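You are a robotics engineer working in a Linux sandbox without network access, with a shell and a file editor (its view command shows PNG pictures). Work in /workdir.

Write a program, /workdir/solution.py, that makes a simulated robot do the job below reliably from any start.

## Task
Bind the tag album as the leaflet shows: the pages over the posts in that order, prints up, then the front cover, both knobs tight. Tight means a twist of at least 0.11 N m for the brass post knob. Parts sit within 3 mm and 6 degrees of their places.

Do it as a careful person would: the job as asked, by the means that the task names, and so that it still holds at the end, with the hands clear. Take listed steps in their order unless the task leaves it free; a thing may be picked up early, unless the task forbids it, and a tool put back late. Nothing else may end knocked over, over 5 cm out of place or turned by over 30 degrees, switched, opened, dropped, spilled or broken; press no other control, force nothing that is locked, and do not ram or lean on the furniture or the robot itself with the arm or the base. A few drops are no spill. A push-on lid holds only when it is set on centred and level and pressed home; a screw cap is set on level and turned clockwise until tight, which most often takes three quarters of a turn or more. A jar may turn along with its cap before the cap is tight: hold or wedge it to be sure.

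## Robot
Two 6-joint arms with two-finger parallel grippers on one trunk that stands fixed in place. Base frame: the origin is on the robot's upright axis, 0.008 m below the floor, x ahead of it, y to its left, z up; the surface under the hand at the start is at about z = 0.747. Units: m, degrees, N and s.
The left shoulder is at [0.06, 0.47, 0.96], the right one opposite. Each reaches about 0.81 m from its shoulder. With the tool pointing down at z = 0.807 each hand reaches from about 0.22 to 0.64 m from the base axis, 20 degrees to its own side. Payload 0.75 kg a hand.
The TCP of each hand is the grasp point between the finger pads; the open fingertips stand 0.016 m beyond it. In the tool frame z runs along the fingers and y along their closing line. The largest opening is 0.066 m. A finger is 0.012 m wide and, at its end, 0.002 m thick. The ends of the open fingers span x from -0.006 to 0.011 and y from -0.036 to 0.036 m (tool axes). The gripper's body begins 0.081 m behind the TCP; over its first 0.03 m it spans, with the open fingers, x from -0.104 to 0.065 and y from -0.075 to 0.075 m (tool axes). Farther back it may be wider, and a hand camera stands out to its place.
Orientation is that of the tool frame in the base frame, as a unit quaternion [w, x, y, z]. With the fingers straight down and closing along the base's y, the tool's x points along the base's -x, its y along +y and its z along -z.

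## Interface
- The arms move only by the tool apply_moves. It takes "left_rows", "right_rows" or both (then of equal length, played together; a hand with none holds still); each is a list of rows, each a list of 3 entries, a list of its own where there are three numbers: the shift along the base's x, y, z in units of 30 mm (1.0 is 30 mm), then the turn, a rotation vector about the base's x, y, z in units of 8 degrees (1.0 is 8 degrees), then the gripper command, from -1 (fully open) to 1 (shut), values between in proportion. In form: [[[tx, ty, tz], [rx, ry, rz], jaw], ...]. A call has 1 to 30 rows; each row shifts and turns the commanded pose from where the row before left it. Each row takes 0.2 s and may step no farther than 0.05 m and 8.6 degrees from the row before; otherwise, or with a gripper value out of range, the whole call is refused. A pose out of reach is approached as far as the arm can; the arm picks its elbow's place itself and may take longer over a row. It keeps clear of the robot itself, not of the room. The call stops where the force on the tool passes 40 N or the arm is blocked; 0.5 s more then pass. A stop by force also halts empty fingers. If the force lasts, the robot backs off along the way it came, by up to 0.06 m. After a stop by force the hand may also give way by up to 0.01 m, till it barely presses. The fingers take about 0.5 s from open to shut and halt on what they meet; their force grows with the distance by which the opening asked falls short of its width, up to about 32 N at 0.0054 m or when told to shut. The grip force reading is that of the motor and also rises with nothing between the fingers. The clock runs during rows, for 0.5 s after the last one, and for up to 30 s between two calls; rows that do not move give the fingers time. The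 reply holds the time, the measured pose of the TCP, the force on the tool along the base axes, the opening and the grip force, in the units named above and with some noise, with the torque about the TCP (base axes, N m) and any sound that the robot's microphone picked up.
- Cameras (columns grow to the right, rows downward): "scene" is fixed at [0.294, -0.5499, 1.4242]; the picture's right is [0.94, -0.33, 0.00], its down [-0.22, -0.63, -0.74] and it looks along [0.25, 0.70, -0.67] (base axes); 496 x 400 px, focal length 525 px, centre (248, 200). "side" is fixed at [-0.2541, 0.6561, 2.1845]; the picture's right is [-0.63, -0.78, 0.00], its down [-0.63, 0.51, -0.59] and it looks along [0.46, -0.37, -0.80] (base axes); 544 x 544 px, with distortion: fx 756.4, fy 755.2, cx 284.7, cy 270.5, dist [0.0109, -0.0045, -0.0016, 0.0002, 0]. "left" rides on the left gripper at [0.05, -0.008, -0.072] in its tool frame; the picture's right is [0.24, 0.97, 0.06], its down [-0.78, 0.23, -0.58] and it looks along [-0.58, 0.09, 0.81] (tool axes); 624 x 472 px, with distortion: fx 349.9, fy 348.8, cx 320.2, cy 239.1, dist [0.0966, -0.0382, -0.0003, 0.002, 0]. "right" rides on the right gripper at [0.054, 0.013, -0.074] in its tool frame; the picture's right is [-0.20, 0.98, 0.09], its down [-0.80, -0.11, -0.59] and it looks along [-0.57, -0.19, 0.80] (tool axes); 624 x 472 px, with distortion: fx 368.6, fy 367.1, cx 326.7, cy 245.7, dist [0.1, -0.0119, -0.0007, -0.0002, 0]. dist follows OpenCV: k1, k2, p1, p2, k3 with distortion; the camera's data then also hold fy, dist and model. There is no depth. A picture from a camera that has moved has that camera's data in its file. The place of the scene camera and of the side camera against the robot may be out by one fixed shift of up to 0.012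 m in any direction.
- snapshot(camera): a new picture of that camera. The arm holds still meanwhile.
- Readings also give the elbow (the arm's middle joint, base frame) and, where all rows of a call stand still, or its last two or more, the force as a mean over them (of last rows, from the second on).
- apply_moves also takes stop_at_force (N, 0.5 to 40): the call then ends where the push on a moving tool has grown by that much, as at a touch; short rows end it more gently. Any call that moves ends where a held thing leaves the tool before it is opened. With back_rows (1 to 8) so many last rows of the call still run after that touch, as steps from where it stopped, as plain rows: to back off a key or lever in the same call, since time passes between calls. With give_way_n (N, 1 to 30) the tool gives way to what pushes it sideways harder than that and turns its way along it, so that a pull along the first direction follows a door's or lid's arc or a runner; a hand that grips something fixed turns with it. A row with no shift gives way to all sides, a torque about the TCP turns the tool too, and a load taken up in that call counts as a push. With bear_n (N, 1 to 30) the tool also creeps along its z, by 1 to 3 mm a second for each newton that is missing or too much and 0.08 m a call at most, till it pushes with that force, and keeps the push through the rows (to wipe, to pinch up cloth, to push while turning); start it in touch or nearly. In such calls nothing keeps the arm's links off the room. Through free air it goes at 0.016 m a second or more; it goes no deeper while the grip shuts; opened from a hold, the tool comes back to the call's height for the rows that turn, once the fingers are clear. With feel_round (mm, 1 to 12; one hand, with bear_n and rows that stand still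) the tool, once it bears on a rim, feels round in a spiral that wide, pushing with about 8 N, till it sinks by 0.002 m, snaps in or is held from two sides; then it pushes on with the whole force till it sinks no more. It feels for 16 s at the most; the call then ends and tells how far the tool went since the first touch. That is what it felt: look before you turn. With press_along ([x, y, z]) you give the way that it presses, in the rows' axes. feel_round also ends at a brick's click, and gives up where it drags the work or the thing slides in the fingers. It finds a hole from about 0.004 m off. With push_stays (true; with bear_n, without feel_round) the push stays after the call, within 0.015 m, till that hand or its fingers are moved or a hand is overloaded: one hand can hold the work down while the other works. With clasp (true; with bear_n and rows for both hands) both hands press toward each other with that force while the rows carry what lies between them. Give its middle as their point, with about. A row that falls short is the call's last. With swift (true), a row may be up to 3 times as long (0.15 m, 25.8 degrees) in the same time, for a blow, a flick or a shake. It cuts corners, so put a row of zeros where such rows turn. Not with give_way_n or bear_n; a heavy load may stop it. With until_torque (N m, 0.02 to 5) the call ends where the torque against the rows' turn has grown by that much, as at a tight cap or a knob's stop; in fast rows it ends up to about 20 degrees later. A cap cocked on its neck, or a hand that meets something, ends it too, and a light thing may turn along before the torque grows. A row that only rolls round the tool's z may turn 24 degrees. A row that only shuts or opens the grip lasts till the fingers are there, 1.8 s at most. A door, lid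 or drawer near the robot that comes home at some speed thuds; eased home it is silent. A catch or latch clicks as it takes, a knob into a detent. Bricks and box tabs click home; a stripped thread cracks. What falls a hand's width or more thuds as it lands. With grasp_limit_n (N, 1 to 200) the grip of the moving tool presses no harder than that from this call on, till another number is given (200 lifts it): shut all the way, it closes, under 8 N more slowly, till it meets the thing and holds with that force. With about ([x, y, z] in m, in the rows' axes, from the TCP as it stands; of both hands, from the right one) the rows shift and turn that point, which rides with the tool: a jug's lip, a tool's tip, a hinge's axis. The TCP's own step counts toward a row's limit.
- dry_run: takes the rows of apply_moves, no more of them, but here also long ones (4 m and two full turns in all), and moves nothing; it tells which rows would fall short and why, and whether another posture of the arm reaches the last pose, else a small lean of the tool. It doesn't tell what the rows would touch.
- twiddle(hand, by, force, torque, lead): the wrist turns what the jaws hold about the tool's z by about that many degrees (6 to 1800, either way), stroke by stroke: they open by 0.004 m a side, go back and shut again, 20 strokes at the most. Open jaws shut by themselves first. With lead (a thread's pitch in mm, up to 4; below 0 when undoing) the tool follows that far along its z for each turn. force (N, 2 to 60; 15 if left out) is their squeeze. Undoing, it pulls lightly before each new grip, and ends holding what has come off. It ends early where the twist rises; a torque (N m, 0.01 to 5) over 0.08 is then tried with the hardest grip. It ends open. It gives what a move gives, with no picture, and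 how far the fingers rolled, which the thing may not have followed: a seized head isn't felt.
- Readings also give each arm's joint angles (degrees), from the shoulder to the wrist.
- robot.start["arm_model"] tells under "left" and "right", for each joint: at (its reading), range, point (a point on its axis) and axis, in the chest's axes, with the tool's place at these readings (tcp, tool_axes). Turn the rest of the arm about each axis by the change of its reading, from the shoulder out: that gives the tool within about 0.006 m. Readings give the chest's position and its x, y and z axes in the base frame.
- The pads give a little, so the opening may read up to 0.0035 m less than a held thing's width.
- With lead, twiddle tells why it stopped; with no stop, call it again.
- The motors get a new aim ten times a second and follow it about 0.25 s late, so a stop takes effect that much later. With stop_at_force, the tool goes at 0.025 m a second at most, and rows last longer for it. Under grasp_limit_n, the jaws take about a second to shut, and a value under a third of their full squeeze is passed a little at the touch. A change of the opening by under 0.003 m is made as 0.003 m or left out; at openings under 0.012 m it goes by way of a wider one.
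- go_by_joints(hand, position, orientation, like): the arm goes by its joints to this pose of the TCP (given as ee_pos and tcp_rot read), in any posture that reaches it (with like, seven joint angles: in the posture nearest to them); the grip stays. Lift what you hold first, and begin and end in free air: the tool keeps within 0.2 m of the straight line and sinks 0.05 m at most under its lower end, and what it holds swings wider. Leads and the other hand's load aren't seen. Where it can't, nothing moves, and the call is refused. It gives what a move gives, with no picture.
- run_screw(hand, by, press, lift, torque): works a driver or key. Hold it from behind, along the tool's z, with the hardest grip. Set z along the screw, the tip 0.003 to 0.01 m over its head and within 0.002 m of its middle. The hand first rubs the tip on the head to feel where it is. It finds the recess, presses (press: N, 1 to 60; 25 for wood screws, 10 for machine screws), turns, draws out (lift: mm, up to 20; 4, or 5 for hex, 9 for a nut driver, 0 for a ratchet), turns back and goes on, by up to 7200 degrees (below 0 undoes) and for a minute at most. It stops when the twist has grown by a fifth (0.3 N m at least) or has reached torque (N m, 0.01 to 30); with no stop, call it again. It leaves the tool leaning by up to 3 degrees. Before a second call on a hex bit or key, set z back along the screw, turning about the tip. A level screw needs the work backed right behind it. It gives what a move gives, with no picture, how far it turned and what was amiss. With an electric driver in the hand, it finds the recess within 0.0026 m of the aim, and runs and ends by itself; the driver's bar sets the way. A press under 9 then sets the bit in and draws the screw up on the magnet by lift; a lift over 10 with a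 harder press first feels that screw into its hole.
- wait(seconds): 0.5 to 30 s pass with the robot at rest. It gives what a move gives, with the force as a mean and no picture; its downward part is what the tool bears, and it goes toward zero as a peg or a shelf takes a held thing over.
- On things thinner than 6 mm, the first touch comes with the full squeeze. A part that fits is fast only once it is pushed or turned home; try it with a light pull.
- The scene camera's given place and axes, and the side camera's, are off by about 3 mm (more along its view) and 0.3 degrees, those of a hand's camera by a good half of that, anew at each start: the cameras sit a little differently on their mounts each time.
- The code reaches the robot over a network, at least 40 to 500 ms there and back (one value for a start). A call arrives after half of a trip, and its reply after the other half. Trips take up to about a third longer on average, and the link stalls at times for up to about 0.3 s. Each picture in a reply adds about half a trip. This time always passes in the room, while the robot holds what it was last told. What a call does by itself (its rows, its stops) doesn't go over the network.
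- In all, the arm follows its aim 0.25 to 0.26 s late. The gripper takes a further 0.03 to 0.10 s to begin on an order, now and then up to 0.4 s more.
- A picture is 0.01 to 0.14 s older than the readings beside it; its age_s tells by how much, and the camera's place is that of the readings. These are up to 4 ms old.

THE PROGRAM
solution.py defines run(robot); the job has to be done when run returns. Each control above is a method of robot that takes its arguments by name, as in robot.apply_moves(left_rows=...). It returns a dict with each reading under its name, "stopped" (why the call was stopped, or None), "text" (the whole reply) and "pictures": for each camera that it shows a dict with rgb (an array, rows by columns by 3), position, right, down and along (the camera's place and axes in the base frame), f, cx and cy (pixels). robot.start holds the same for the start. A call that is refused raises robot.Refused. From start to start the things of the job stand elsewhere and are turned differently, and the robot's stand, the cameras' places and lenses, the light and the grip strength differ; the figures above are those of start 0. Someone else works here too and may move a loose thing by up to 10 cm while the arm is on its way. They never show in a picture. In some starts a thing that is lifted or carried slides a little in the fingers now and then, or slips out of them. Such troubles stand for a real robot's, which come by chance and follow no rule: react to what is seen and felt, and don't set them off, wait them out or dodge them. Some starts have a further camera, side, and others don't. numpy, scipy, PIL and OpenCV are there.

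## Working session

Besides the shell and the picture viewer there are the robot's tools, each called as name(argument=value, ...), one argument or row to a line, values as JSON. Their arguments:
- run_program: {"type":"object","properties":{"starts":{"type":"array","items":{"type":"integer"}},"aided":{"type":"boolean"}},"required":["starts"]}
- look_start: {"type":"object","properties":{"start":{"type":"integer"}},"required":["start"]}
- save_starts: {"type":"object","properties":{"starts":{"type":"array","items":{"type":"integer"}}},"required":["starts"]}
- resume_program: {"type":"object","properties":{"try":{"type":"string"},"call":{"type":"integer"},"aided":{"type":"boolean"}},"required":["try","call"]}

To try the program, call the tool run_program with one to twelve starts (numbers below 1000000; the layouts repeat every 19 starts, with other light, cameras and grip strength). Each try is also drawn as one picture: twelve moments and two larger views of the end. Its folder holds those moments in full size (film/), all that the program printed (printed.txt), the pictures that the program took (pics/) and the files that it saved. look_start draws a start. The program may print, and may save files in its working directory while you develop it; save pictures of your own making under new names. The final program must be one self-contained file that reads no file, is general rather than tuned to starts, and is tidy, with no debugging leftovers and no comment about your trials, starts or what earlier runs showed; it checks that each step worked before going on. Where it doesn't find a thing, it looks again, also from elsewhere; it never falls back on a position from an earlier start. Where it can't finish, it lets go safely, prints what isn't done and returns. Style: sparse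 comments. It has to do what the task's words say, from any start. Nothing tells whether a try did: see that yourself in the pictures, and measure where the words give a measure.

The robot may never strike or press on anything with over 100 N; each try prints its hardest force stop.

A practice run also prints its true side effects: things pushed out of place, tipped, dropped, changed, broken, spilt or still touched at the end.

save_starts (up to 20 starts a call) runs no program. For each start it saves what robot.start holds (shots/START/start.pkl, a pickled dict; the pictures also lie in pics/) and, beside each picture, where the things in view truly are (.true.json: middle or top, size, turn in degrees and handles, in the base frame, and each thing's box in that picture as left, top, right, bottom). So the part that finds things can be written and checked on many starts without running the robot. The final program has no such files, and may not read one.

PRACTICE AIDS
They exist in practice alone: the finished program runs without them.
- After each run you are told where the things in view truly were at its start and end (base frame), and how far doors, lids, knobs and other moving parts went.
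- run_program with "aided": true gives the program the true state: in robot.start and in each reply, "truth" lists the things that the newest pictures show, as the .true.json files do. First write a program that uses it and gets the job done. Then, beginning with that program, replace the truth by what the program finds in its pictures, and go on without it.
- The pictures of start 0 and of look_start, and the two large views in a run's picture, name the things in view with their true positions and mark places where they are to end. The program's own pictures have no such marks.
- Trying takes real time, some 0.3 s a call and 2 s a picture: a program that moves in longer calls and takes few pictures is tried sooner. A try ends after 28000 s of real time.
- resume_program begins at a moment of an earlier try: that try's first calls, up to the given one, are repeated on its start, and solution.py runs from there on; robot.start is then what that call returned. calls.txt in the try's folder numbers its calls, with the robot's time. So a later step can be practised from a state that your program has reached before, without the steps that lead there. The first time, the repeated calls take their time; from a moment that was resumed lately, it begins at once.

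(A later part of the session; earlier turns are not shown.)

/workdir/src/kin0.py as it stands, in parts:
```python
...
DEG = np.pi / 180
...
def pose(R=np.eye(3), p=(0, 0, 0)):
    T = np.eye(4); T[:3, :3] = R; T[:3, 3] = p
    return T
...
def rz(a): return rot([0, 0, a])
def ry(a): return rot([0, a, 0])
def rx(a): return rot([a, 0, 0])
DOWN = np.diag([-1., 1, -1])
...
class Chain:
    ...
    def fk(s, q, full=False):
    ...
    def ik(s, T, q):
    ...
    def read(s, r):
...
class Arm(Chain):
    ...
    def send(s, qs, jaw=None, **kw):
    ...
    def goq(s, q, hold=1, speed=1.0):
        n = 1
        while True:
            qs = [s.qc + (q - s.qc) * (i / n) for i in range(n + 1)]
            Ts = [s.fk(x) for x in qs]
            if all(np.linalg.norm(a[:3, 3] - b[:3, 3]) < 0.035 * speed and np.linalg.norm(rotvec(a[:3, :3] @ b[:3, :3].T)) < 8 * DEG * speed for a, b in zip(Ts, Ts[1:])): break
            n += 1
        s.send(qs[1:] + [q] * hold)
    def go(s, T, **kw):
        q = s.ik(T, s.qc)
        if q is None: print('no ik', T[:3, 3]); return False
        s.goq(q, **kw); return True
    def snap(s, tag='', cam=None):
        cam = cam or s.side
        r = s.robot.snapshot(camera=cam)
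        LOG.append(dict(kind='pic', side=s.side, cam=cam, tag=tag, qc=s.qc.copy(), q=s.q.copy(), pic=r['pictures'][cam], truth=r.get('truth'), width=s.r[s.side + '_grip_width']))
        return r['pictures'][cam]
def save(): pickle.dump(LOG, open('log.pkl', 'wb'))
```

run_program(
  starts=[0],
  aided=true,
)

```text
start 0: the program ran to its end; ended at 301 s after 302 calls; force stops 0; side effects: none; picture: runs/003_start0/film.png
truly, at the start (base frame, m): album back cover middle [0.51, 0.073, 0.772], turned 124.0 degrees; blue album page middle [0.486, -0.161, 0.765], turned 119.0 degrees; yellow album page middle [0.476, -0.06, 0.765], turned 75.0 degrees; red album page middle [0.626, -0.045, 0.765], turned -77.0 degrees; green album page middle [0.613, 0.261, 0.765], turned -90.0 degrees; pink album page middle [0.607, 0.359, 0.765], turned 109.0 degrees; purple album page middle [0.485, 0.252, 0.765], turned -67.0 degrees; orange album page middle [0.482, 0.344, 0.765], turned -73.0 degrees; album front cover middle [0.638, -0.142, 0.765], turned -65.0 degrees; brass post knob middle [0.62, -0.217, 0.762], turned -108.0 degrees; brass post knob middle [0.534, -0.206, 0.762], turned 126.0 degrees; page board middle [0.546, 0.304, 0.755], turned -86.0 degrees; cover board middle [0.561, -0.14, 0.755], turned -83.0 degrees
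truly, at the end (base frame, m): album back cover middle [0.51, 0.073, 0.772], turned 124.0 degrees; blue album page middle [0.486, -0.161, 0.765], turned 119.0 degrees; yellow album page middle [0.476, -0.06, 0.765], turned 75.0 degrees; red album page middle [0.626, -0.045, 0.765], turned -77.0 degrees; green album page middle [0.613, 0.261, 0.765], turned -90.0 degrees; pink album page middle [0.607, 0.359, 0.765], turned 109.0 degrees; purple album page middle [0.485, 0.252, 0.765], turned -67.0 degrees; orange album page middle [0.482, 0.344, 0.765], turned -73.0 degrees; album front cover middle [0.638, -0.142, 0.765], turned -65.0 degrees; brass post knob middle [0.62, -0.217, 0.762], turned -108.0 degrees; brass post knob middle [0.534, -0.206, 0.762], turned 126.0 degrees; cover board middle [0.561, -0.14, 0.755], turned -83.0 degrees; page board middle [0.546, 0.304, 0.755], turned -86.0 degrees
-0.5 0.0499 0.0
0 0.033 0.0
0.5 0.0169 0.1
1 0.0 25.1
```

```bash
cd /workdir; cat > dev/sheet.py <<'E'
import pickle,sys,numpy as np,cv2
def sheet(ims,out,cols=3,size=(624,472),labels=None):
    o=[]
    for i,im in enumerate(ims):
        im=cv2.resize(im,size,interpolation=cv2.INTER_AREA if size[0]<im.shape[1] else cv2.INTER_CUBIC).copy()
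        if labels: cv2.putText(im,str(labels[i]),(4,16),0,0.5,(0,255,255),1,cv2.LINE_AA)
        o.append(im)
    while len(o)%cols: o.append(o[0]*0)
    cv2.imwrite(out,np.vstack([np.hstack(o[i:i+cols]) for i in range(0,len(o),cols)]))
if __name__=='__main__':
    L=[e for e in pickle.load(open(sys.argv[1]+'/log.pkl','rb')) if e['kind']=='pic']
    idx=eval(sys.argv[2]) if len(sys.argv)>2 else range(len(L))
    w=int(sys.argv[3]) if len(sys.argv)>3 else 624
    sheet([L[i]['pic']['rgb'][:,:,::-1] for i in idx],'v/a.png',cols=min(len(idx),1900//w),size=(w,w*472//624),labels=[f"{i} {L[i]['tag']}" for i in idx])
E
python3 dev/sheet.py runs/003_start0 "[0,1,2,4,5,6,11,12,13,14,15,16]"
```

```text
(no output)
```

View /workdir/v/a.png

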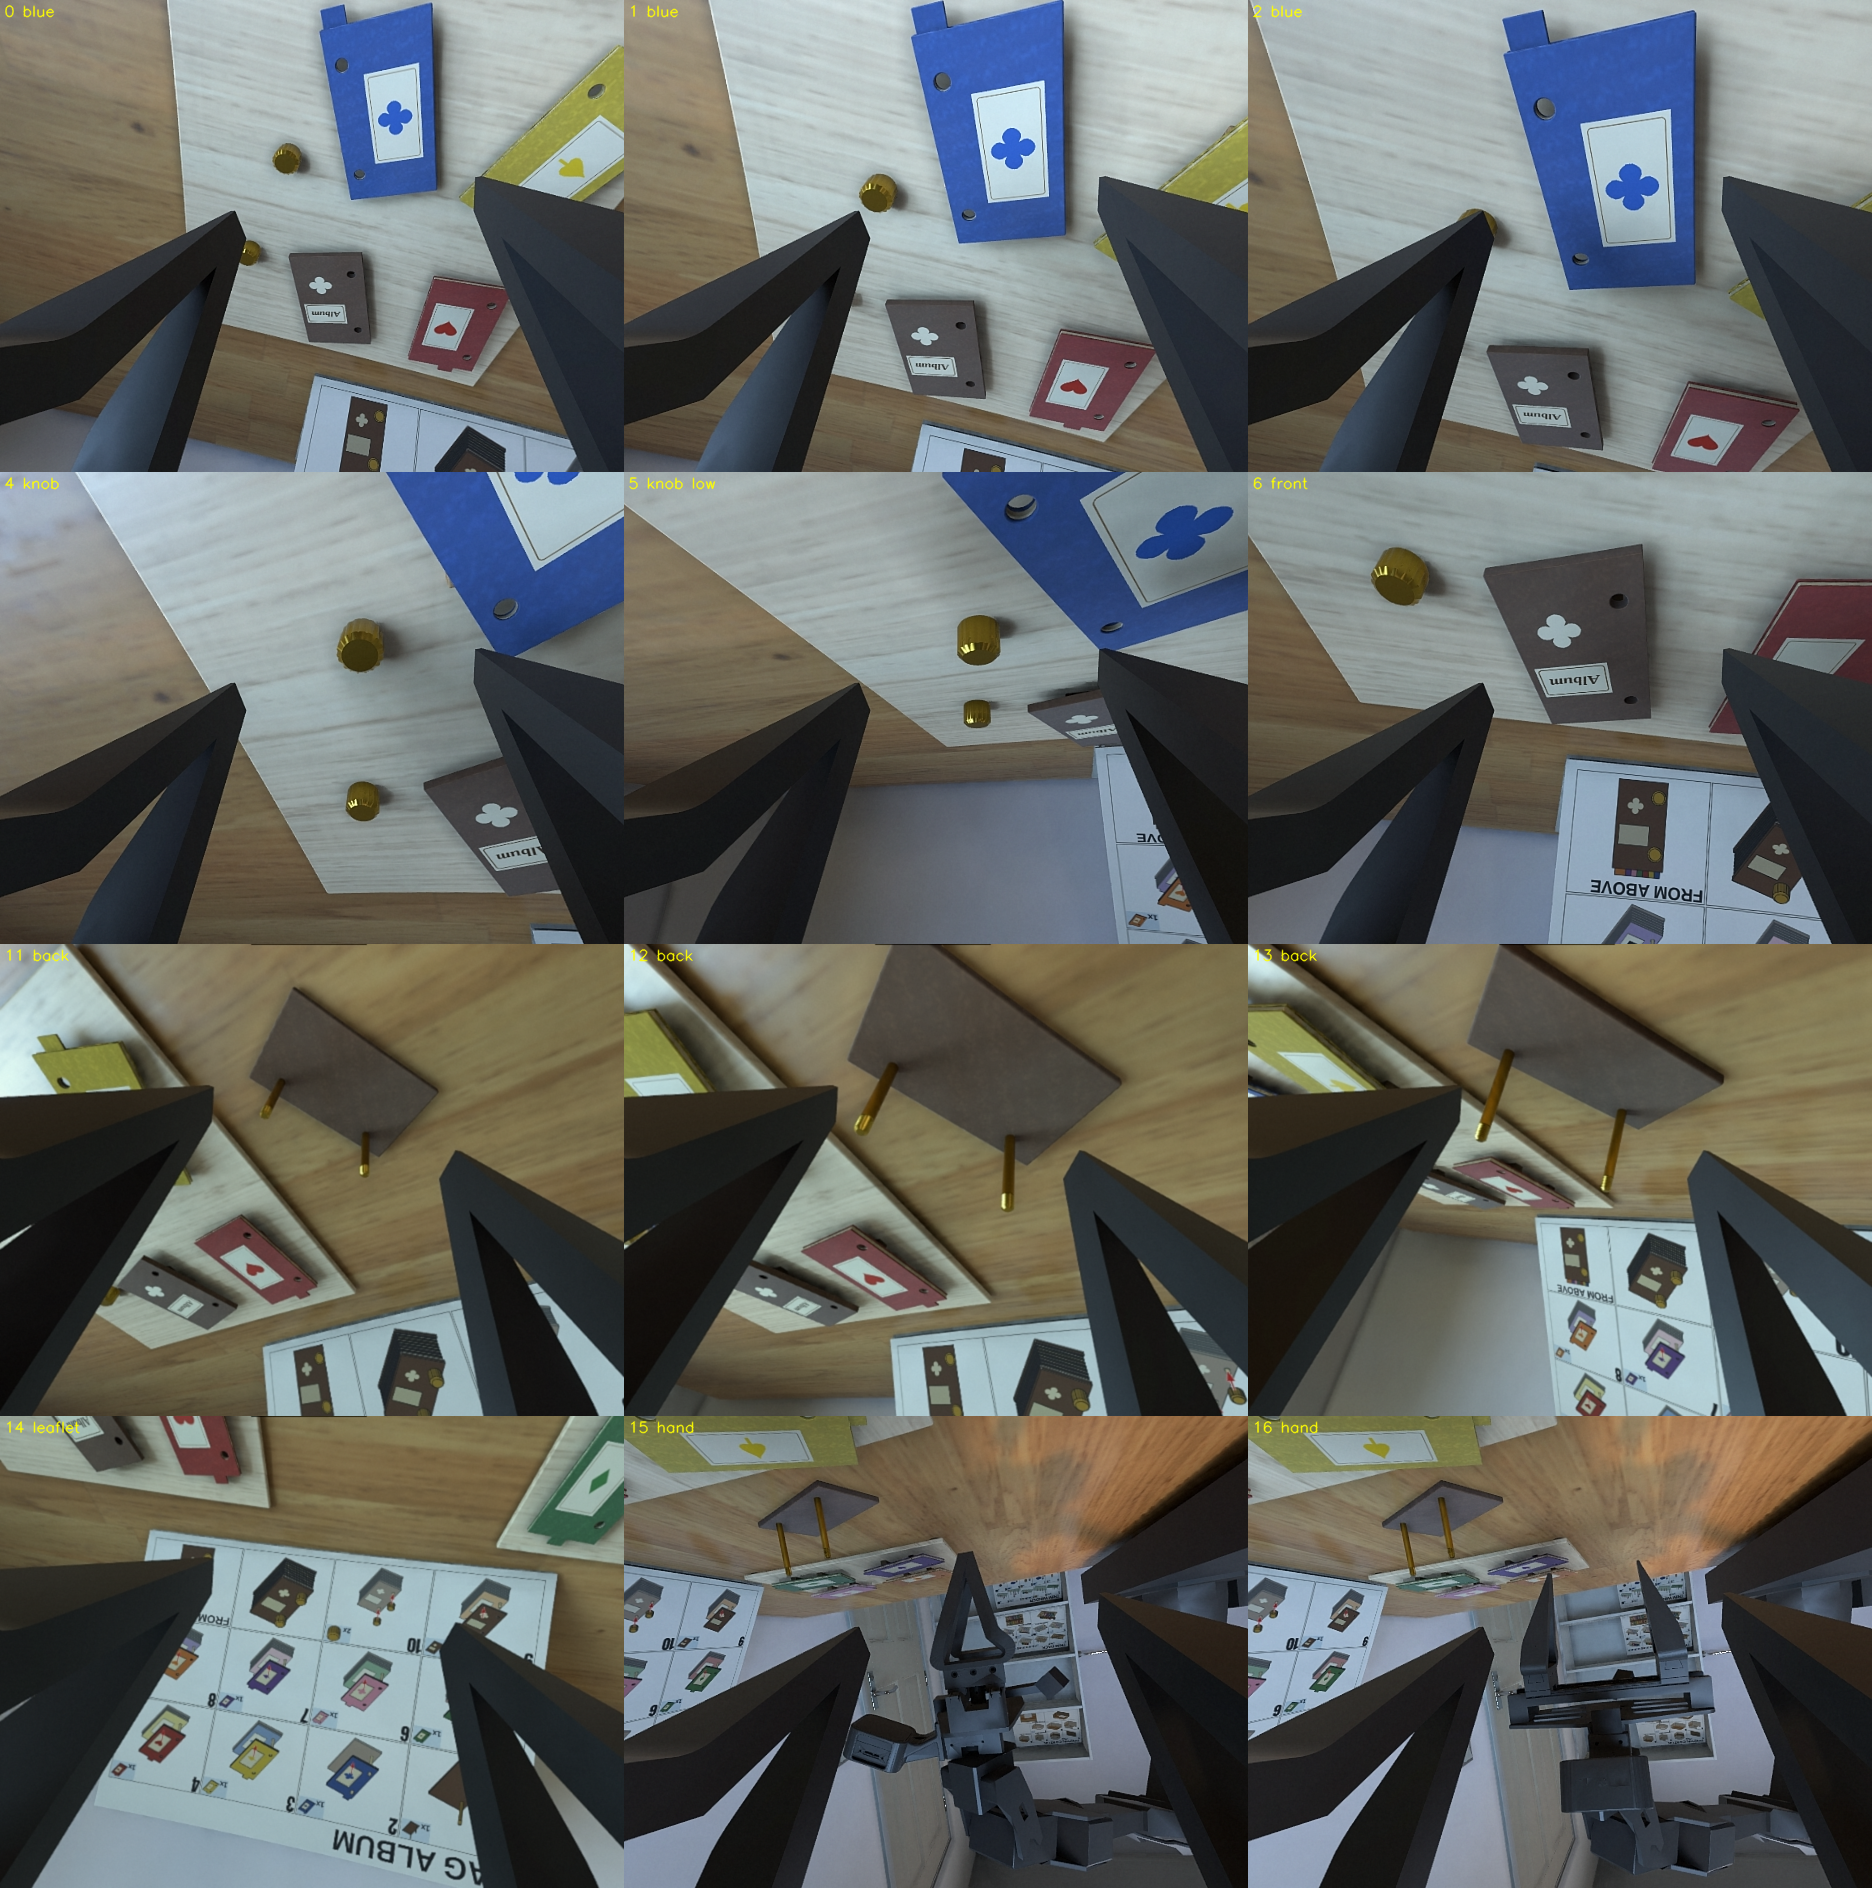

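```bash
cd /workdir; cat > dev/t1.py <<'E'
import pickle,numpy as np,cv2,sys
sys.path.insert(0,'dev')
from sheet import sheet
np.set_printoptions(precision=2,suppress=True,linewidth=220)
LOG=pickle.load(open('runs/003_start0/log.pkl','rb'))
for j in range(6):
    E=[e for e in LOG if e.get('j')==j]
    q=np.degrees([e['q'][j] for e in E]); qc=np.degrees([e['qc'][j] for e in E])
    print(j,'dq ',np.diff(q)); print('  lag',qc-q)
for e in LOG:
    if e['kind']=='move' and 'j' not in e: print(e['side'],np.degrees(e['q']).round(),np.degrees(e['qc']-e['q']))
P=[e['pic']['rgb'][:,:,::-1] for e in LOG if e['kind']=='pic']
def crop(i,x,y,r): return P[i][max(0,y-r):y+r,x-r:x+r]
sheet([crop(2,297,107,25),crop(5,395,36,30),crop(5,355,168,36),crop(6,368,128,25),crop(12,245,170,35),crop(15,185,110,45),crop(15,320,270,140),crop(16,360,270,140)],'v/a.png',4,(400,400))
E
python3 dev/t1.py
```

```text
0 dq  [ 0.09  0.13  0.18  0.    0.1   0.2   0.08  0.01  0.13  0.    0.    0.2   0.22 -0.01  0.   -0.03 -0.04 -0.07 -0.18 -0.09 -0.15 -0.21 -0.19 -0.01 -0.05  0.    0.   -0.15 -0.1  -0.13 -0.15 -0.1  -0.07 -0.15 -0.07  0.
 -0.    0.    0.    0.17  0.05  0.04  0.11]
  lag [ 0.09  0.1   0.07 -0.01  0.09  0.09 -0.01  0.02  0.1   0.07  0.17  0.27  0.17  0.05 -0.04 -0.14 -0.22 -0.28 -0.31 -0.23 -0.24 -0.19 -0.08  0.01 -0.09 -0.14 -0.24 -0.34 -0.29 -0.29 -0.26 -0.21 -0.21 -0.25 -0.2  -0.23
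 -0.13 -0.02  0.08  0.18  0.1   0.15  0.21  0.21]
1 dq  [ 0.03  0.12  0.66  0.02  0.23  0.15  0.7   0.1   0.06  0.45  0.08  0.53  0.03  0.    0.02  0.01  0.   -0.01 -0.01  0.   -0.03  0.    0.01 -0.02 -0.03 -0.37 -0.18 -0.23 -0.12 -0.59 -0.   -0.4  -0.29 -0.15 -0.04  0.01
  0.   -0.02  0.02 -0.03  0.01 -0.   -0.01]
  lag [ 1.04  1.27  1.4   0.99  1.22  1.24  1.34  0.88  1.04  1.23  1.03  1.2   0.92  1.15  0.9   0.63  0.37  0.12 -0.11 -0.36 -0.61 -0.83 -1.08 -1.34 -1.56 -1.78 -1.66 -1.73 -1.75 -1.88 -1.54 -1.79 -1.64 -1.6  -1.7  -1.91
 -1.67 -1.42 -1.16 -0.93 -0.64 -0.4  -0.15  0.1 ]
2 dq  [ 0.3   0.4   0.19  0.1   0.5   0.    0.01  0.08  0.35  0.17  0.1   0.    0.42  0.   -0.17 -0.26 -0.07 -0.27 -0.26 -0.11 -0.49 -0.2  -0.3  -0.09 -0.01 -0.01 -0.39 -0.   -0.79 -0.   -0.19 -0.09 -0.45 -0.17 -0.02 -0.01
  0.61  0.01 -0.01  0.    0.2   0.03  0.5 ]
  lag [-1.13 -1.23 -1.43 -1.42 -1.33 -1.63 -1.43 -1.24 -1.12 -1.27 -1.24 -1.14 -0.94 -1.17 -1.37 -1.4  -1.33 -1.47 -1.4  -1.34 -1.42 -1.13 -1.13 -1.04 -1.15 -1.33 -1.52 -1.34 -1.54 -0.94 -1.14 -1.15 -1.26 -1.01 -1.04 -1.22
 -1.01 -1.43 -1.23 -1.03 -0.83 -0.82 -0.65 -0.95]
3 dq  [ 0.34  0.    0.    0.34  0.    0.    0.4   0.    0.38  0.    0.    0.33  0.    0.    0.    0.01 -0.32 -0.   -0.31  0.   -0.3  -0.    0.   -0.33  0.   -0.38  0.   -0.32  0.    0.01 -0.38  0.   -0.29 -0.01 -0.    0.01
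 -0.    0.   -0.02  0.    0.42  0.   -0.02]
  lag [ 0.07 -0.12  0.03  0.18 -0.01  0.14  0.28  0.03  0.18 -0.05  0.1   0.25  0.07  0.22  0.07 -0.08 -0.24 -0.08 -0.23 -0.07 -0.22 -0.08 -0.23 -0.38 -0.19 -0.34 -0.11 -0.26 -0.09 -0.24 -0.4  -0.18 -0.33 -0.18 -0.33 -0.48
 -0.33 -0.18 -0.03  0.14  0.29  0.02  0.17  0.34]
4 dq  [ 0.    0.03  0.05  0.    0.65  0.    0.    0.02  0.58  0.    0.01  0.37  0.    0.    0.    0.   -0.56  0.    0.    0.07 -0.38 -0.07  0.    0.   -0.34  0.   -0.28 -0.   -0.58 -0.02  0.   -0.49  0.    0.    0.    0.
  0.   -0.    0.   -0.    0.59  0.    0.03]
  lag [0.66 0.81 0.93 1.02 1.17 0.67 0.82 0.97 1.1  0.67 0.82 0.96 0.75 0.9  0.75 0.6  0.45 0.86 0.71 0.56 0.34 0.57 0.5  0.34 0.19 0.39 0.24 0.37 0.23 0.66 0.53 0.38 0.73 0.58 0.43 0.28 0.43 0.58 0.73 0.88 1.04 0.59 0.74
 0.86]
5 dq  [ 0.    0.    0.21  0.17  0.    0.31  0.    0.26  0.22  0.11  0.21  0.    0.22  0.    0.   -0.    0.   -0.43  0.    0.   -0.38  0.   -0.11 -0.63  0.    0.   -0.57  0.    0.    0.   -0.28 -0.01  0.   -0.3  -0.11  0.
  0.   -0.11  0.32  0.11  0.    0.27  0.06]
  lag [-0.04  0.11  0.26  0.2   0.19  0.34  0.17  0.32  0.22  0.15  0.19  0.13  0.28  0.2   0.05 -0.1  -0.25 -0.4  -0.12 -0.27 -0.42 -0.19 -0.34 -0.38  0.11 -0.04 -0.19  0.22  0.07 -0.08 -0.23 -0.1  -0.24 -0.39 -0.24 -0.28
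 -0.13  0.02  0.28  0.11  0.15  0.3   0.19  0.28]
right [35. 37. 65.  1. 79.  7.] [ 0.51  1.46 -1.86 -0.79 -0.19  0.39]
right [35. 41. 69.  1. 70.  6.] [ 0.47  1.38 -1.07 -0.79 -0.04  0.42]
right [36. 44. 71.  1. 65.  6.] [ 0.42  1.24 -0.95 -0.88  0.    0.5 ]
right [29. 47. 65.  1. 69. 29.] [ 0.02  1.23 -1.67 -0.75  0.59  0.38]
right [ 39.  31. 105. -51.  27.  82.] [ 0.27 -0.89 -1.    0.03  0.38 -0.07]
right [31. 50. 57. -1. 53.  6.] [ 0.17  1.19 -2.24 -1.39  1.04  1.25]
right [ 27.   8. 102.   0.  71.  26.] [-0.24 -0.73 -0.08 -0.46  0.02  0.39]
right [ 27.   8. 102.   1.  71.  26.] [-0.11 -0.68 -0.15 -0.67 -0.02  0.43]
right [ 27.   8. 102.   1.  71.  26.] [-0.1  -0.7  -0.15 -0.7  -0.05  0.12]
right [ 27.   8. 102.   1.  71.  26.] [-0.1  -0.7  -0.15 -0.7  -0.05  0.12]
right [ 27.   8. 102.   1.  71.  26.] [-0.1  -0.7  -0.15 -0.7  -0.05  0.12]
right [ 27.   8. 102.   1.  71.  26.] [-0.1  -0.7  -0.15 -0.7  -0.05  0.12]
left [41. 52. 41.  0. 87.  2.] [ 0.3   0.55 -0.99 -0.4   0.2  -0.28]
left [41. 51. 55.  1. 65.  1.] [ 0.14 -1.38  0.14 -0.83 -0.16  0.44]
left [41. 34. 96. -1. 17.  3.] [ 0.23 -2.22  0.1  -1.98  0.11  2.09]
left [ 41.  50.  24. -11.  89.  34.] [-0.31  0.03 -0.42 -0.09  0.58  0.14]
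left [51. 46. 63. -0. 73. 51.] [ 0.07 -1.66 -0.9   0.45  0.42  0.26]
right [  23.   24.  114.   83.   55. -129.] [ 0.16  0.55  1.21  2.36 -1.76 -2.7 ]
left [ 51.  46.  62.   1.  74. -40.] [ 0.39 -1.5  -0.32 -1.34 -0.48  0.65]
left [ 30.   0. 112.   0.  69.  30.] [ 0.29 -0.72 -0.04 -0.15 -0.16  0.64]
right [53. 37. 64.  0. 78. 53.] [ 0.1   1.13 -1.71 -0.13  1.2   0.02]
```

View /workdir/v/a.png

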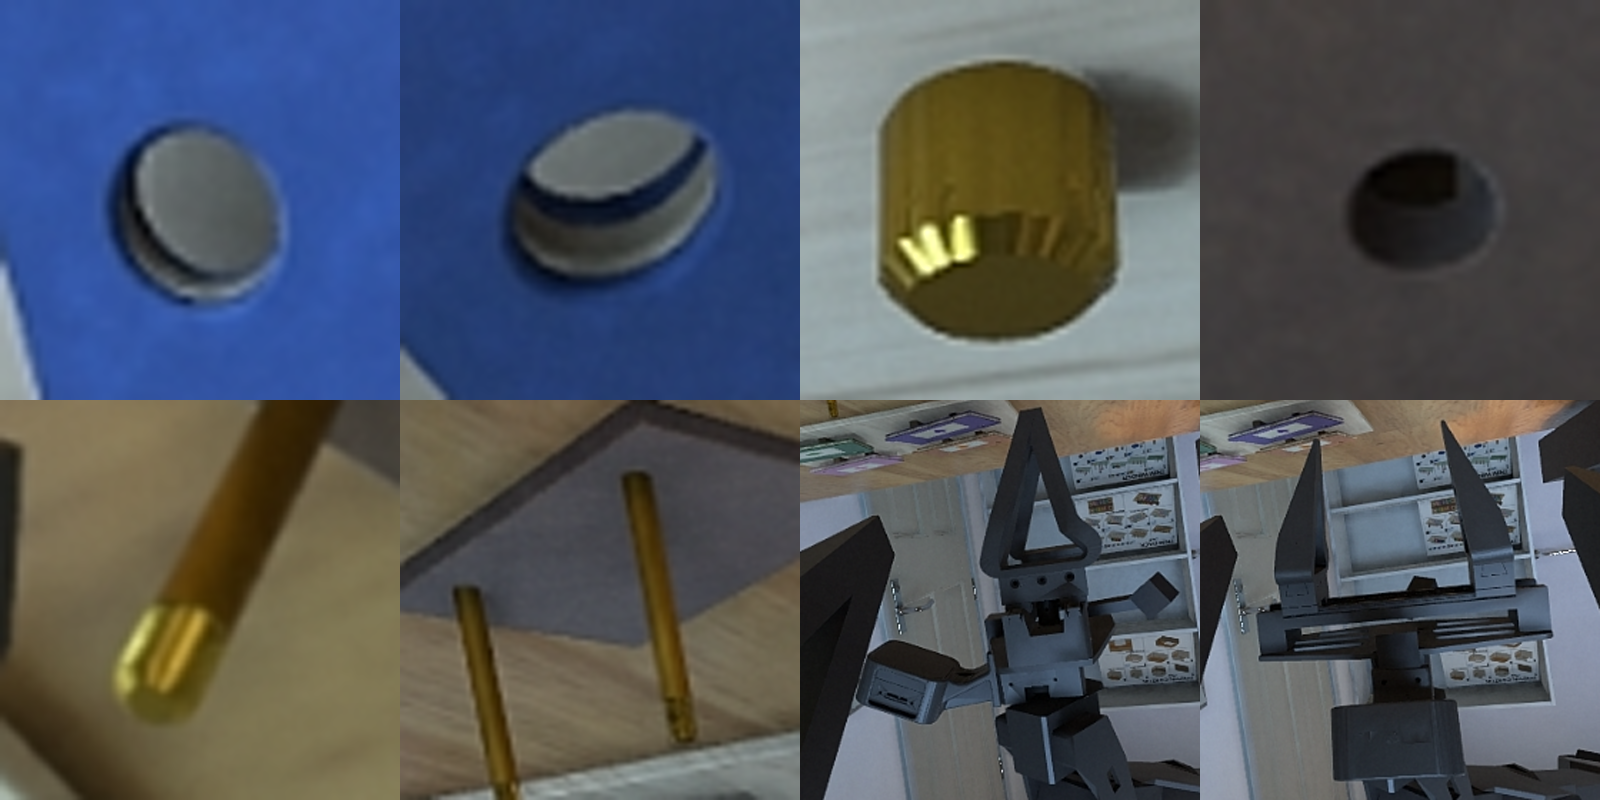

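```bash
cd /workdir; cat > dev/t2.py <<'E'
import pickle,numpy as np,cv2,sys
exec(open('src/kin0.py').read())
np.set_printoptions(precision=2,suppress=True,linewidth=220,floatmode='fixed',sign=' ')
LOG=pickle.load(open('runs/003_start0/log.pkl','rb'))
C=Chain(pickle.load(open('shots/0/start.pkl','rb')),'right')
for j in (2,4):
    E=[e for e in LOG if e.get('j')==j]
    for e in E[:30]:
        F,J,P=C.fk(e['q'],True); r=e['r']
        w=np.r_[r['right_wrist_force'],r['right_ft_torque']]
        print(j,np.degrees(e['qc']-e['q']),(C.fk(e['qc'])[:3,3]-r['right_ee_pos'])*1e3,J.T@w, r['right_joint angles'][3:6])
E
python3 dev/t2.py
```

```text
2 [ 0.03  0.10 -1.13  0.04  0.85 -0.29] [ 0.85  1.88  4.77] [ 0.17 -0.34 -1.38  0.04 -1.01  0.01] [63.8, 0.0, 78.1]
2 [ 0.02  0.10 -1.23  0.04  0.90 -0.25] [ 1.21  2.17  5.45] [ 0.08 -1.12 -2.04  0.01 -1.14  0.02] [64.1, 0.0, 78.1]
2 [ 0.02  0.08 -1.43  0.04  1.10 -0.29] [ 1.36  2.34  6.63] [-0.35 -0.55 -1.59 -0.12 -1.09  0.02] [64.5, 0.0, 77.9]
2 [ 0.01  0.07 -1.42  0.06  1.09 -0.30] [ 1.40  2.22  6.62] [-0.05 -0.27 -1.24 -0.08 -0.94 -0.02] [64.7, 0.0, 77.9]
2 [ 0.02  0.08 -1.33  0.02  1.09 -0.29] [ 1.15  1.89  6.10] [-0.16 -0.60 -1.67 -0.09 -1.11  0.00] [64.8, 0.0, 77.9]
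2 [ 0.02  0.10 -1.63  0.05  1.17 -0.25] [ 1.69  2.96  7.39] [-0.05  0.05 -0.86 -0.02 -0.79 -0.03] [65.3, 0.0, 77.8]
2 [ 0.02  0.10 -1.43  0.05  1.17 -0.25] [ 1.14  2.23  6.39] [-0.04  0.27  0.23 -0.02 -0.02 -0.03] [65.3, 0.0, 77.8]
2 [ 0.04  0.09 -1.24  0.02  1.16 -0.24] [ 0.57  1.59  5.48] [ 0.06 -1.14 -2.10  0.05 -1.30  0.02] [65.3, 0.0, 77.8]
2 [ 0.02  0.08 -1.12  0.04  1.10 -0.24] [ 0.41  1.26  4.98] [-0.65 -0.51 -0.46 -0.22 -0.25 -0.01] [65.4, 0.0, 77.9]
2 [ 0.01  0.08 -1.27  0.08  1.03 -0.25] [ 1.05  2.11  5.68] [ 0.22 -0.46 -1.49  0.15 -1.03 -0.01] [65.7, 0.0, 77.9]
2 [ 0.01  0.07 -1.24  0.07  1.05 -0.25] [ 0.88  1.87  5.59] [-0.21 -0.80 -1.70 -0.06 -1.02  0.01] [65.9, 0.0, 77.9]
2 [ 0.01  0.08 -1.14  0.05  0.77 -0.25] [ 1.31  2.32  5.10] [ 0.09  0.67  1.11  0.05  0.56 -0.00] [66.0, 0.0, 78.2]
2 [ 0.01  0.08 -0.94  0.05  0.77 -0.25] [ 0.74  1.57  4.11] [-0.29 -0.32 -0.41 -0.06 -0.22  0.01] [66.0, 0.0, 78.2]
2 [ 0.01  0.08 -1.17  0.06  0.83 -0.25] [ 1.27  2.32  5.13] [-0.32  0.15 -0.46 -0.17 -0.48 -0.02] [66.4, 0.0, 78.1]
2 [ 0.01  0.08 -1.37  0.06  0.83 -0.25] [ 1.84  3.07  6.11] [ 0.05  0.44  0.72 -0.00  0.30  0.00] [66.4, 0.0, 78.1]
2 [-0.00  0.09 -1.40  0.03  0.70 -0.25] [ 2.31  3.22  6.20] [-0.33  0.00 -0.49 -0.16 -0.30  0.01] [66.3, 0.0, 78.3]
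2 [ 0.02  0.09 -1.33  0.02  0.67 -0.24] [ 2.08  3.27  5.89] [-0.39  1.60  1.94 -0.21  0.78 -0.04] [66.0, 0.0, 78.3]
2 [ 0.01  0.07 -1.47  0.01  0.64 -0.25] [ 2.65  3.81  6.68] [-0.15  0.37  0.30 -0.11  0.14 -0.02] [65.9, 0.0, 78.3]
2 [-0.00  0.08 -1.40 -0.03  0.63 -0.25] [ 2.61  3.26  6.38] [-0.34  1.48  1.87 -0.17  0.78 -0.05] [65.7, 0.1, 78.4]
2 [ 0.00  0.07 -1.34 -0.02  0.58 -0.25] [ 2.47  3.29  6.08] [-0.04  1.26  1.69 -0.08  0.75 -0.04] [65.4, 0.1, 78.4]
2 [-0.01  0.08 -1.42 -0.03  0.47 -0.25] [ 3.04  3.73  6.39] [ 0.32  0.90  1.03  0.10  0.46 -0.01] [65.3, 0.1, 78.5]
2 [ 0.00  0.08 -1.13 -0.03  0.31 -0.25] [ 2.49  3.26  5.09] [ 0.19  0.95  1.80  0.01  0.98  0.00] [64.8, 0.1, 78.7]
2 [ 0.00  0.11 -1.13 -0.09  0.35 -0.24] [ 2.55  2.99  4.60] [ 0.06  1.29  2.01 -0.03  1.09  0.01] [64.6, 0.1, 78.6]
2 [ 0.04  0.10 -1.04 -0.17  0.34 -0.27] [ 2.20  2.62  4.32] [-0.28  1.00  1.81 -0.15  1.05  0.01] [64.3, 0.2, 78.6]
2 [ 0.02  0.09 -1.15 -0.13  0.34 -0.28] [ 2.56  3.04  4.93] [-0.40  0.53  1.51 -0.24  1.00 -0.03] [64.2, 0.2, 78.6]
2 [ 0.02  0.09 -1.33  0.05  0.67 -0.25] [ 1.91  3.17  5.95] [-0.23  0.60  0.66 -0.03  0.38 -0.03] [64.2, 0.0, 78.3]
2 [ 0.01  0.10 -1.52  0.05  0.67 -0.25] [ 2.45  3.78  6.87] [-0.02  0.59  1.07 -0.03  0.72  0.01] [64.2, 0.0, 78.3]
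2 [ 0.01  0.09 -1.34  0.04  0.57 -0.30] [ 2.30  3.30  6.00] [-0.07  1.34  2.11 -0.04  1.08  0.03] [63.8, 0.0, 78.4]
2 [ 0.02  0.10 -1.54 -0.04  0.60 -0.29] [ 2.94  3.91  7.03] [-0.21  0.32  0.89 -0.11  0.63  0.02] [63.8, 0.1, 78.4]
2 [ 0.04  0.08 -0.94 -0.04  0.28 -0.28] [ 1.68  2.72  4.16] [-0.05  1.11  1.96 -0.03  1.08 -0.03] [63.0, 0.1, 78.7]
4 [-0.02  0.08 -1.23  0.34  0.66 -0.08] [ 1.08  3.08  5.60] [-0.63 -0.23 -0.87 -0.29 -0.59 -0.02] [63.7, -0.3, 78.5]
4 [-0.02  0.08 -1.23  0.34  0.81 -0.08] [ 0.77  2.67  5.60] [ 0.02 -0.79 -1.40 -0.05 -0.76 -0.00] [63.7, -0.3, 78.5]
4 [-0.02  0.10 -1.25 -0.06  0.93 -0.04] [ 1.65  1.75  5.51] [-0.37  0.34  0.77 -0.16  0.41  0.01] [63.7, 0.1, 78.5]
4 [-0.02  0.09 -1.22 -0.06  1.02 -0.04] [ 1.33  1.34  5.51] [ 0.15 -0.76 -1.21  0.04 -0.69 -0.02] [63.7, 0.1, 78.6]
4 [-0.02  0.09 -1.22 -0.06  1.17 -0.04] [ 1.02  0.92  5.52] [-0.29 -0.84 -1.13 -0.10 -0.59  0.05] [63.7, 0.1, 78.6]
4 [-0.04  0.10 -1.22  0.05  0.67 -0.06] [ 1.90  2.31  5.33] [-0.13  0.85  1.65  0.01  0.95 -0.01] [63.7, 0.0, 79.2]
4 [-0.04  0.10 -1.22  0.05  0.82 -0.06] [ 1.58  1.89  5.34] [-0.19  0.05  0.38 -0.05  0.23  0.02] [63.7, 0.0, 79.2]
4 [-0.04  0.10 -1.22  0.05  0.97 -0.06] [ 1.26  1.47  5.35] [-0.04 -0.13  0.05 -0.03  0.07 -0.03] [63.7, 0.0, 79.2]
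4 [-0.03  0.08 -1.25  0.02  1.10 -0.05] [ 1.15  1.26  5.66] [ 0.29 -0.53 -1.74  0.14 -1.24 -0.00] [63.7, 0.0, 79.2]
4 [-0.03  0.10 -1.05  0.00  0.67 -0.05] [ 1.53  1.74  4.47] [-0.28  0.98  1.91 -0.04  1.11 -0.01] [63.5, 0.0, 79.8]
4 [-0.03  0.10 -1.05  0.00  0.82 -0.05] [ 1.21  1.33  4.49] [-0.04  0.10  0.43  0.02  0.25 -0.01] [63.5, 0.0, 79.8]
4 [-0.13  0.10 -1.04 -0.01  0.96 -0.15] [ 1.70  0.31  4.40] [ 0.09 -0.35 -0.55  0.08 -0.30  0.02] [63.5, 0.0, 79.8]
4 [-0.12  0.09 -1.02  0.04  0.75 -0.15] [ 1.88  0.90  4.42] [-0.07  0.81  1.33 -0.02  0.69 -0.00] [63.5, 0.0, 80.2]
4 [-0.12  0.09 -1.02  0.04  0.90 -0.15] [ 1.56  0.48  4.44] [-0.16  0.56  1.26 -0.03  0.75  0.03] [63.5, 0.0, 80.2]
4 [-0.12  0.09 -1.02  0.04  0.75 -0.15] [ 1.88  0.90  4.42] [ 0.38  0.67  0.85  0.18  0.31  0.02] [63.5, 0.0, 80.2]
4 [-0.12  0.09 -1.02  0.04  0.60 -0.15] [ 2.20  1.31  4.40] [-0.05  0.24  0.29  0.03  0.20  0.05] [63.5, 0.0, 80.2]
4 [-0.12  0.09 -1.02  0.04  0.45 -0.15] [ 2.51  1.73  4.39] [-0.51  0.95  1.75 -0.20  1.06 -0.03] [63.5, 0.0, 80.2]
4 [-0.12  0.10 -1.05  0.00  0.86 -0.15] [ 1.83  0.64  4.47] [ 0.38 -1.23 -1.79  0.11 -0.88 -0.01] [63.5, 0.0, 79.6]
4 [-0.12  0.10 -1.05  0.00  0.71 -0.15] [ 2.15  1.06  4.46] [ 0.16 -0.91 -1.51  0.02 -0.77 -0.02] [63.5, 0.0, 79.6]
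4 [-0.11  0.10 -1.05 -0.01  0.56 -0.09] [ 2.46  1.47  4.45] [ 0.32  0.17  0.68  0.07  0.44 -0.01] [63.5, 0.0, 79.6]
4 [-0.14  0.10 -0.90  0.04  0.34 -0.16] [ 2.48  1.39  3.74] [-0.24  1.07  1.98 -0.09  1.15  0.02] [63.4, 0.0, 79.7]
4 [-0.12  0.10 -0.95 -0.04  0.57 -0.09] [ 2.40  1.01  3.93] [ 0.03 -0.33 -0.89 -0.02 -0.53  0.02] [63.4, 0.1, 79.3]
4 [-0.13  0.10 -0.95 -0.04  0.50 -0.09] [ 2.52  1.12  3.92] [ 0.58 -0.22 -0.82  0.20 -0.52  0.04] [63.4, 0.1, 79.2]
4 [-0.12  0.10 -0.95 -0.04  0.34 -0.09] [ 2.83  1.64  3.91] [ 0.26 -0.50 -0.85  0.04 -0.41 -0.05] [63.4, 0.1, 79.2]
4 [-0.12  0.10 -0.95 -0.04  0.19 -0.09] [ 3.15  2.05  3.91] [-0.19  0.79  1.94 -0.13  1.25  0.01] [63.4, 0.1, 79.2]
4 [-0.10  0.10 -0.93 -0.04  0.39  0.03] [ 2.47  1.57  3.90] [ 0.80 -0.47 -0.73  0.30 -0.32  0.00] [63.4, 0.1, 78.9]
4 [-0.10  0.10 -0.93 -0.04  0.24  0.03] [ 2.78  1.98  3.90] [ 0.34  0.43  0.82  0.07  0.55 -0.05] [63.4, 0.1, 78.9]
4 [-0.11  0.10 -0.93 -0.06  0.37  0.03] [ 2.60  1.40  3.80] [-0.11 -0.37 -0.78 -0.09 -0.39  0.01] [63.4, 0.1, 78.6]
4 [-0.11  0.10 -0.92 -0.06  0.23  0.03] [ 2.82  1.82  3.80] [ 0.10 -0.62 -0.60  0.02 -0.16  0.03] [63.4, 0.1, 78.6]
4 [-0.10  0.10 -0.94 -0.06  0.66  0.03] [ 1.93  0.83  3.90] [ 0.09 -1.09 -1.86  0.00 -1.03 -0.02] [63.4, 0.1, 78.0]
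```

```bash
cd /workdir; cat > src/e2.py <<'E'
def run(robot):
    R = Arm(robot, 'right'); L = Arm(robot, 'left')
    rng = np.random.default_rng(0)
    try:
        def at(p, yaw=0, lean=0, side=0): return pose(rz(yaw * DEG) @ ry(-lean * DEG) @ rx(side * DEG) @ DOWN, p)
        tr = robot.start['truth']
        for A, sg in ((R, -1), (L, 1)):
            A.go(at([0.35, sg * 0.35, 1.0]))
        for A, sg in ((R, -1), (L, 1)):
            pages = [t for t in tr if (t['name'].endswith('page') or 'front' in t['name']) and t['centre'][1] * sg > 0]
            c = np.mean([t['centre'] for t in pages], axis=0)
            for t in pages:
                yaw = (t['yaw'] + 90 + 90) % 180 - 90
                for lean in (-25, -15, -5, 5, 15, 25):
                    T = at(t['centre'], yaw, lean); T[:3, 3] -= T[:3, :3] @ [-0.57, 0, 0.82] * 0.05
                    if A.ik(T, A.qc) is not None:
                        A.go(T); A.snap(t['name']); break
            n = 0
            while n < 25:
                T = at(c + rng.uniform(-1, 1, 3) * [0.05, 0.05, 0] - [0.03, 0, 0], rng.uniform(-150, 150), rng.uniform(-30, 25), rng.uniform(-15, 15))
                T[:3, 3] -= T[:3, :3] @ [-0.4, 0, 0.9] * rng.uniform(0.08, 0.18)
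                q = A.ik(T, np.array([25, 40, 70, 0, 70, 25]) * DEG)
                if q is None or q[4] < 15 * DEG or abs(q[5]) > 170 * DEG or abs(q[3]) > 90 * DEG or q[4] > 120 * DEG: continue
                A.goq(q, hold=2); A.snap('rand'); n += 1
            t = min(pages, key=lambda t: t['centre'][0])
            T = at(t['centre'], (t['yaw'] + 180) % 180 - 90); T[:3, 3] -= T[:3, :3] @ [-0.57, 0, 0.82] * 0.06
            for i in range(20):
                N = T.copy(); N[:3, 3] += rng.uniform(-1, 1, 3) * [0.02, 0.02, 0.01]
                A.go(N, hold=2); A.snap('local')
            q = A.ik(T, A.qc)
            for amp in (2, 1, 0.5):
                for i in range(6):
                    A.send([q + np.array([0.5, -2, -1, 1, 1, 1]) * amp * DEG, q, q]); LOG[-1]['rep'] = amp
            A.go(at([0.35, sg * 0.35, 0.95]))
            for j in (-1, -0.6, 0, 0.5, 1):
                A.send([A.qc] * 3, jaw=j); A.snap('jaw')
    finally:
        save()
E
cat src/kin0.py src/e2.py > solution.py
```

```text
(no output)
```

run_program(
  starts=[0,10,4],
  aided=true,
)

```text
start 0: the program crashed; ended at 142 s after 104 calls; force stops 0; side effects: none; picture: runs/004_start0/film.png
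truly, at the start (base frame, m): album back cover middle [0.51, 0.073, 0.772], turned 124.0 degrees; blue album page middle [0.486, -0.161, 0.765], turned 119.0 degrees; yellow album page middle [0.476, -0.06, 0.765], turned 75.0 degrees; red album page middle [0.626, -0.045, 0.765], turned -77.0 degrees; green album page middle [0.613, 0.261, 0.765], turned -90.0 degrees; pink album page middle [0.607, 0.359, 0.765], turned 109.0 degrees; purple album page middle [0.485, 0.252, 0.765], turned -67.0 degrees; orange album page middle [0.482, 0.344, 0.765], turned -73.0 degrees; album front cover middle [0.638, -0.142, 0.765], turned -65.0 degrees; brass post knob middle [0.62, -0.217, 0.762], turned -108.0 degrees; brass post knob middle [0.534, -0.206, 0.762], turned 126.0 degrees; page board middle [0.546, 0.304, 0.755], turned -86.0 degrees; cover board middle [0.561, -0.14, 0.755], turned -83.0 degrees
truly, at the end (base frame, m): album back cover middle [0.51, 0.073, 0.772], turned 124.0 degrees; blue album page middle [0.489, -0.162, 0.765], turned 119.0 degrees; yellow album page middle [0.486, -0.073, 0.765], turned 99.0 degrees; red album page middle [0.635, -0.057, 0.765], turned -43.0 degrees; green album page middle [0.613, 0.261, 0.765], turned -90.0 degrees; pink album page middle [0.607, 0.359, 0.765], turned 109.0 degrees; purple album page middle [0.485, 0.252, 0.765], turned -67.0 degrees; orange album page middle [0.482, 0.344, 0.765], turned -73.0 degrees; album front cover middle [0.656, -0.151, 0.765], turned -18.0 degrees; brass post knob middle [0.623, -0.219, 0.762], turned -109.0 degrees; brass post knob middle [0.537, -0.207, 0.762], turned 126.0 degrees; cover board middle [0.565, -0.142, 0.755], turned -84.0 degrees; page board middle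 [0.546, 0.304, 0.755], turned -86.0 degrees; leaflet middle [0.825, 0.097, 0.88], turned -82.0 degrees
Traceback (most recent call last):
  File "solution.py", line 122, in run
    A.send([q + np.array([0.5, -2, -1, 1, 1, 1]) * amp * DEG, q, q]); LOG[-1]['rep'] = amp
    ~~~~~~^^^^^^^^^^^^^^^^^^^^^^^^^^^^^^^^^^^^^^^^^^^^^^^^^^^^^^^^^^
  File "solution.py", line 68, in send
    s.r = r = s.robot.apply_moves(**{s.side + '_rows': rows}, **kw)
              ~~~~~~~~~~~~~~~~~~~^^^^^^^^^^^^^^^^^^^^^^^^^^^^^^^^^^
Refused: row 1 steps farther than a row can; nothing moved

start 10: the program crashed; ended at 166 s after 104 calls; force stops 0; side effects: none; picture: runs/004_start10/film.png
truly, at the start (base frame, m): album back cover middle [0.506, 0.014, 0.769], turned -92.0 degrees; blue album page middle [0.579, 0.164, 0.762], turned -101.0 degrees; yellow album page middle [0.599, 0.263, 0.762], turned 56.0 degrees; red album page middle [0.46, 0.298, 0.762], turned 91.0 degrees; green album page middle [0.626, -0.183, 0.761], turned -101.0 degrees; pink album page middle [0.608, -0.093, 0.761], turned 68.0 degrees; purple album page middle [0.47, -0.117, 0.761], turned -97.0 degrees; orange album page middle [0.431, 0.2, 0.762], turned 104.0 degrees; album front cover middle [0.474, -0.206, 0.761], turned 102.0 degrees; brass post knob middle [0.589, -0.262, 0.758], turned -148.0 degrees; brass post knob middle [0.509, -0.263, 0.758], turned -148.0 degrees; page board middle [0.515, 0.234, 0.751], turned -105.0 degrees; cover board middle [0.549, -0.182, 0.75], turned -82.0 degrees
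truly, at the end (base frame, m): album back cover middle [0.506, 0.014, 0.769], turned -92.0 degrees; blue album page middle [0.579, 0.164, 0.762], turned -101.0 degrees; yellow album page middle [0.599, 0.263, 0.762], turned 56.0 degrees; red album page middle [0.46, 0.298, 0.762], turned 91.0 degrees; green album page middle [0.62, -0.183, 0.761], turned -99.0 degrees; pink album page middle [0.592, -0.087, 0.761], turned 70.0 degrees; purple album page middle [0.421, -0.109, 0.759], turned -145.0 degrees; orange album page middle [0.431, 0.2, 0.762], turned 104.0 degrees; album front cover middle [0.469, -0.21, 0.761], turned 103.0 degrees; brass post knob middle [0.584, -0.263, 0.758], turned -146.0 degrees; brass post knob middle [0.505, -0.266, 0.758], turned -147.0 degrees; cover board middle [0.542, -0.185, 0.75], turned -80.0 degrees; page board middle [0.515, 0.234, 0.751], turned -105.0 degrees; leaflet middle [0.819, 0.037, 0.875], turned -84.0 degrees
Traceback (most recent call last):
  File "solution.py", line 122, in run
    A.send([q + np.array([0.5, -2, -1, 1, 1, 1]) * amp * DEG, q, q]); LOG[-1]['rep'] = amp
    ~~~~~~^^^^^^^^^^^^^^^^^^^^^^^^^^^^^^^^^^^^^^^^^^^^^^^^^^^^^^^^^^
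  File "solution.py", line 68, in send
    s.r = r = s.robot.apply_moves(**{s.side + '_rows': rows}, **kw)
              ~~~~~~~~~~~~~~~~~~~^^^^^^^^^^^^^^^^^^^^^^^^^^^^^^^^^^
Refused: row 2 steps farther than a row can; nothing moved

start 4: the program crashed; ended at 417 s after 234 calls; force stops 0; side effects: none; picture: runs/004_start4/film.png
truly, at the start (base frame, m): album back cover middle [0.515, -0.041, 0.764], turned 46.0 degrees; blue album page middle [0.625, 0.159, 0.758], turned 74.0 degrees; yellow album page middle [0.612, -0.149, 0.757], turned 94.0 degrees; red album page middle [0.617, 0.269, 0.758], turned 111.0 degrees; green album page middle [0.616, -0.25, 0.757], turned 123.0 degrees; pink album page middle [0.496, 0.153, 0.758], turned 75.0 degrees; purple album page middle [0.486, -0.252, 0.757], turned -82.0 degrees; orange album page middle [0.48, -0.156, 0.757], turned -91.0 degrees; album front cover middle [0.493, 0.251, 0.758], turned -56.0 degrees; brass post knob middle [0.587, -0.326, 0.754], turned 51.0 degrees; brass post knob middle [0.509, -0.349, 0.754], turned -73.0 degrees; page board middle [0.552, 0.207, 0.748], turned -85.0 degrees; cover board middle [0.55, -0.239, 0.747], turned -87.0 degrees
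truly, at the end (base frame, m): album back cover middle [0.515, -0.041, 0.764], turned 46.0 degrees; blue album page middle [0.625, 0.159, 0.758], turned 74.0 degrees; yellow album page middle [0.612, -0.149, 0.757], turned 94.0 degrees; red album page middle [0.617, 0.269, 0.758], turned 111.0 degrees; green album page middle [0.616, -0.25, 0.757], turned 123.0 degrees; pink album page middle [0.496, 0.153, 0.758], turned 75.0 degrees; purple album page middle [0.486, -0.252, 0.757], turned -82.0 degrees; orange album page middle [0.48, -0.156, 0.757], turned -91.0 degrees; album front cover middle [0.493, 0.251, 0.758], turned -56.0 degrees; brass post knob middle [0.587, -0.326, 0.754], turned 51.0 degrees; brass post knob middle [0.509, -0.349, 0.754], turned -73.0 degrees; page board middle [0.552, 0.207, 0.748], turned -85.0 degrees; cover board middle [0.55, -0.239, 0.747], turned -87.0 degrees; yellow t-shirt middle [0.378, -0.709, 0.768], its own corners (two of the hem, then the upper outer ends) [[0.441, -0.725, 0.742], [0.41, -0.639, 0.742], [0.379, -0.612, 0.741], [0.424, -0.79, 0.741]], the middle of its top edge [0.278, -0.691, 0.742], 20% lying open; leaflet middle [0.829, -0.011, 0.873], turned -87.0 degrees
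Traceback (most recent call last):
  File "solution.py", line 122, in run
    A.send([q + np.array([0.5, -2, -1, 1, 1, 1]) * amp * DEG, q, q]); LOG[-1]['rep'] = amp
    ~~~~~~^^^^^^^^^^^^^^^^^^^^^^^^^^^^^^^^^^^^^^^^^^^^^^^^^^^^^^^^^^
  File "solution.py", line 68, in send
    s.r = r = s.robot.apply_moves(**{s.side + '_rows': rows}, **kw)
              ~~~~~~~~~~~~~~~~~~~^^^^^^^^^^^^^^^^^^^^^^^^^^^^^^^^^^
Refused: row 1 steps farther than a row can; nothing moved
```

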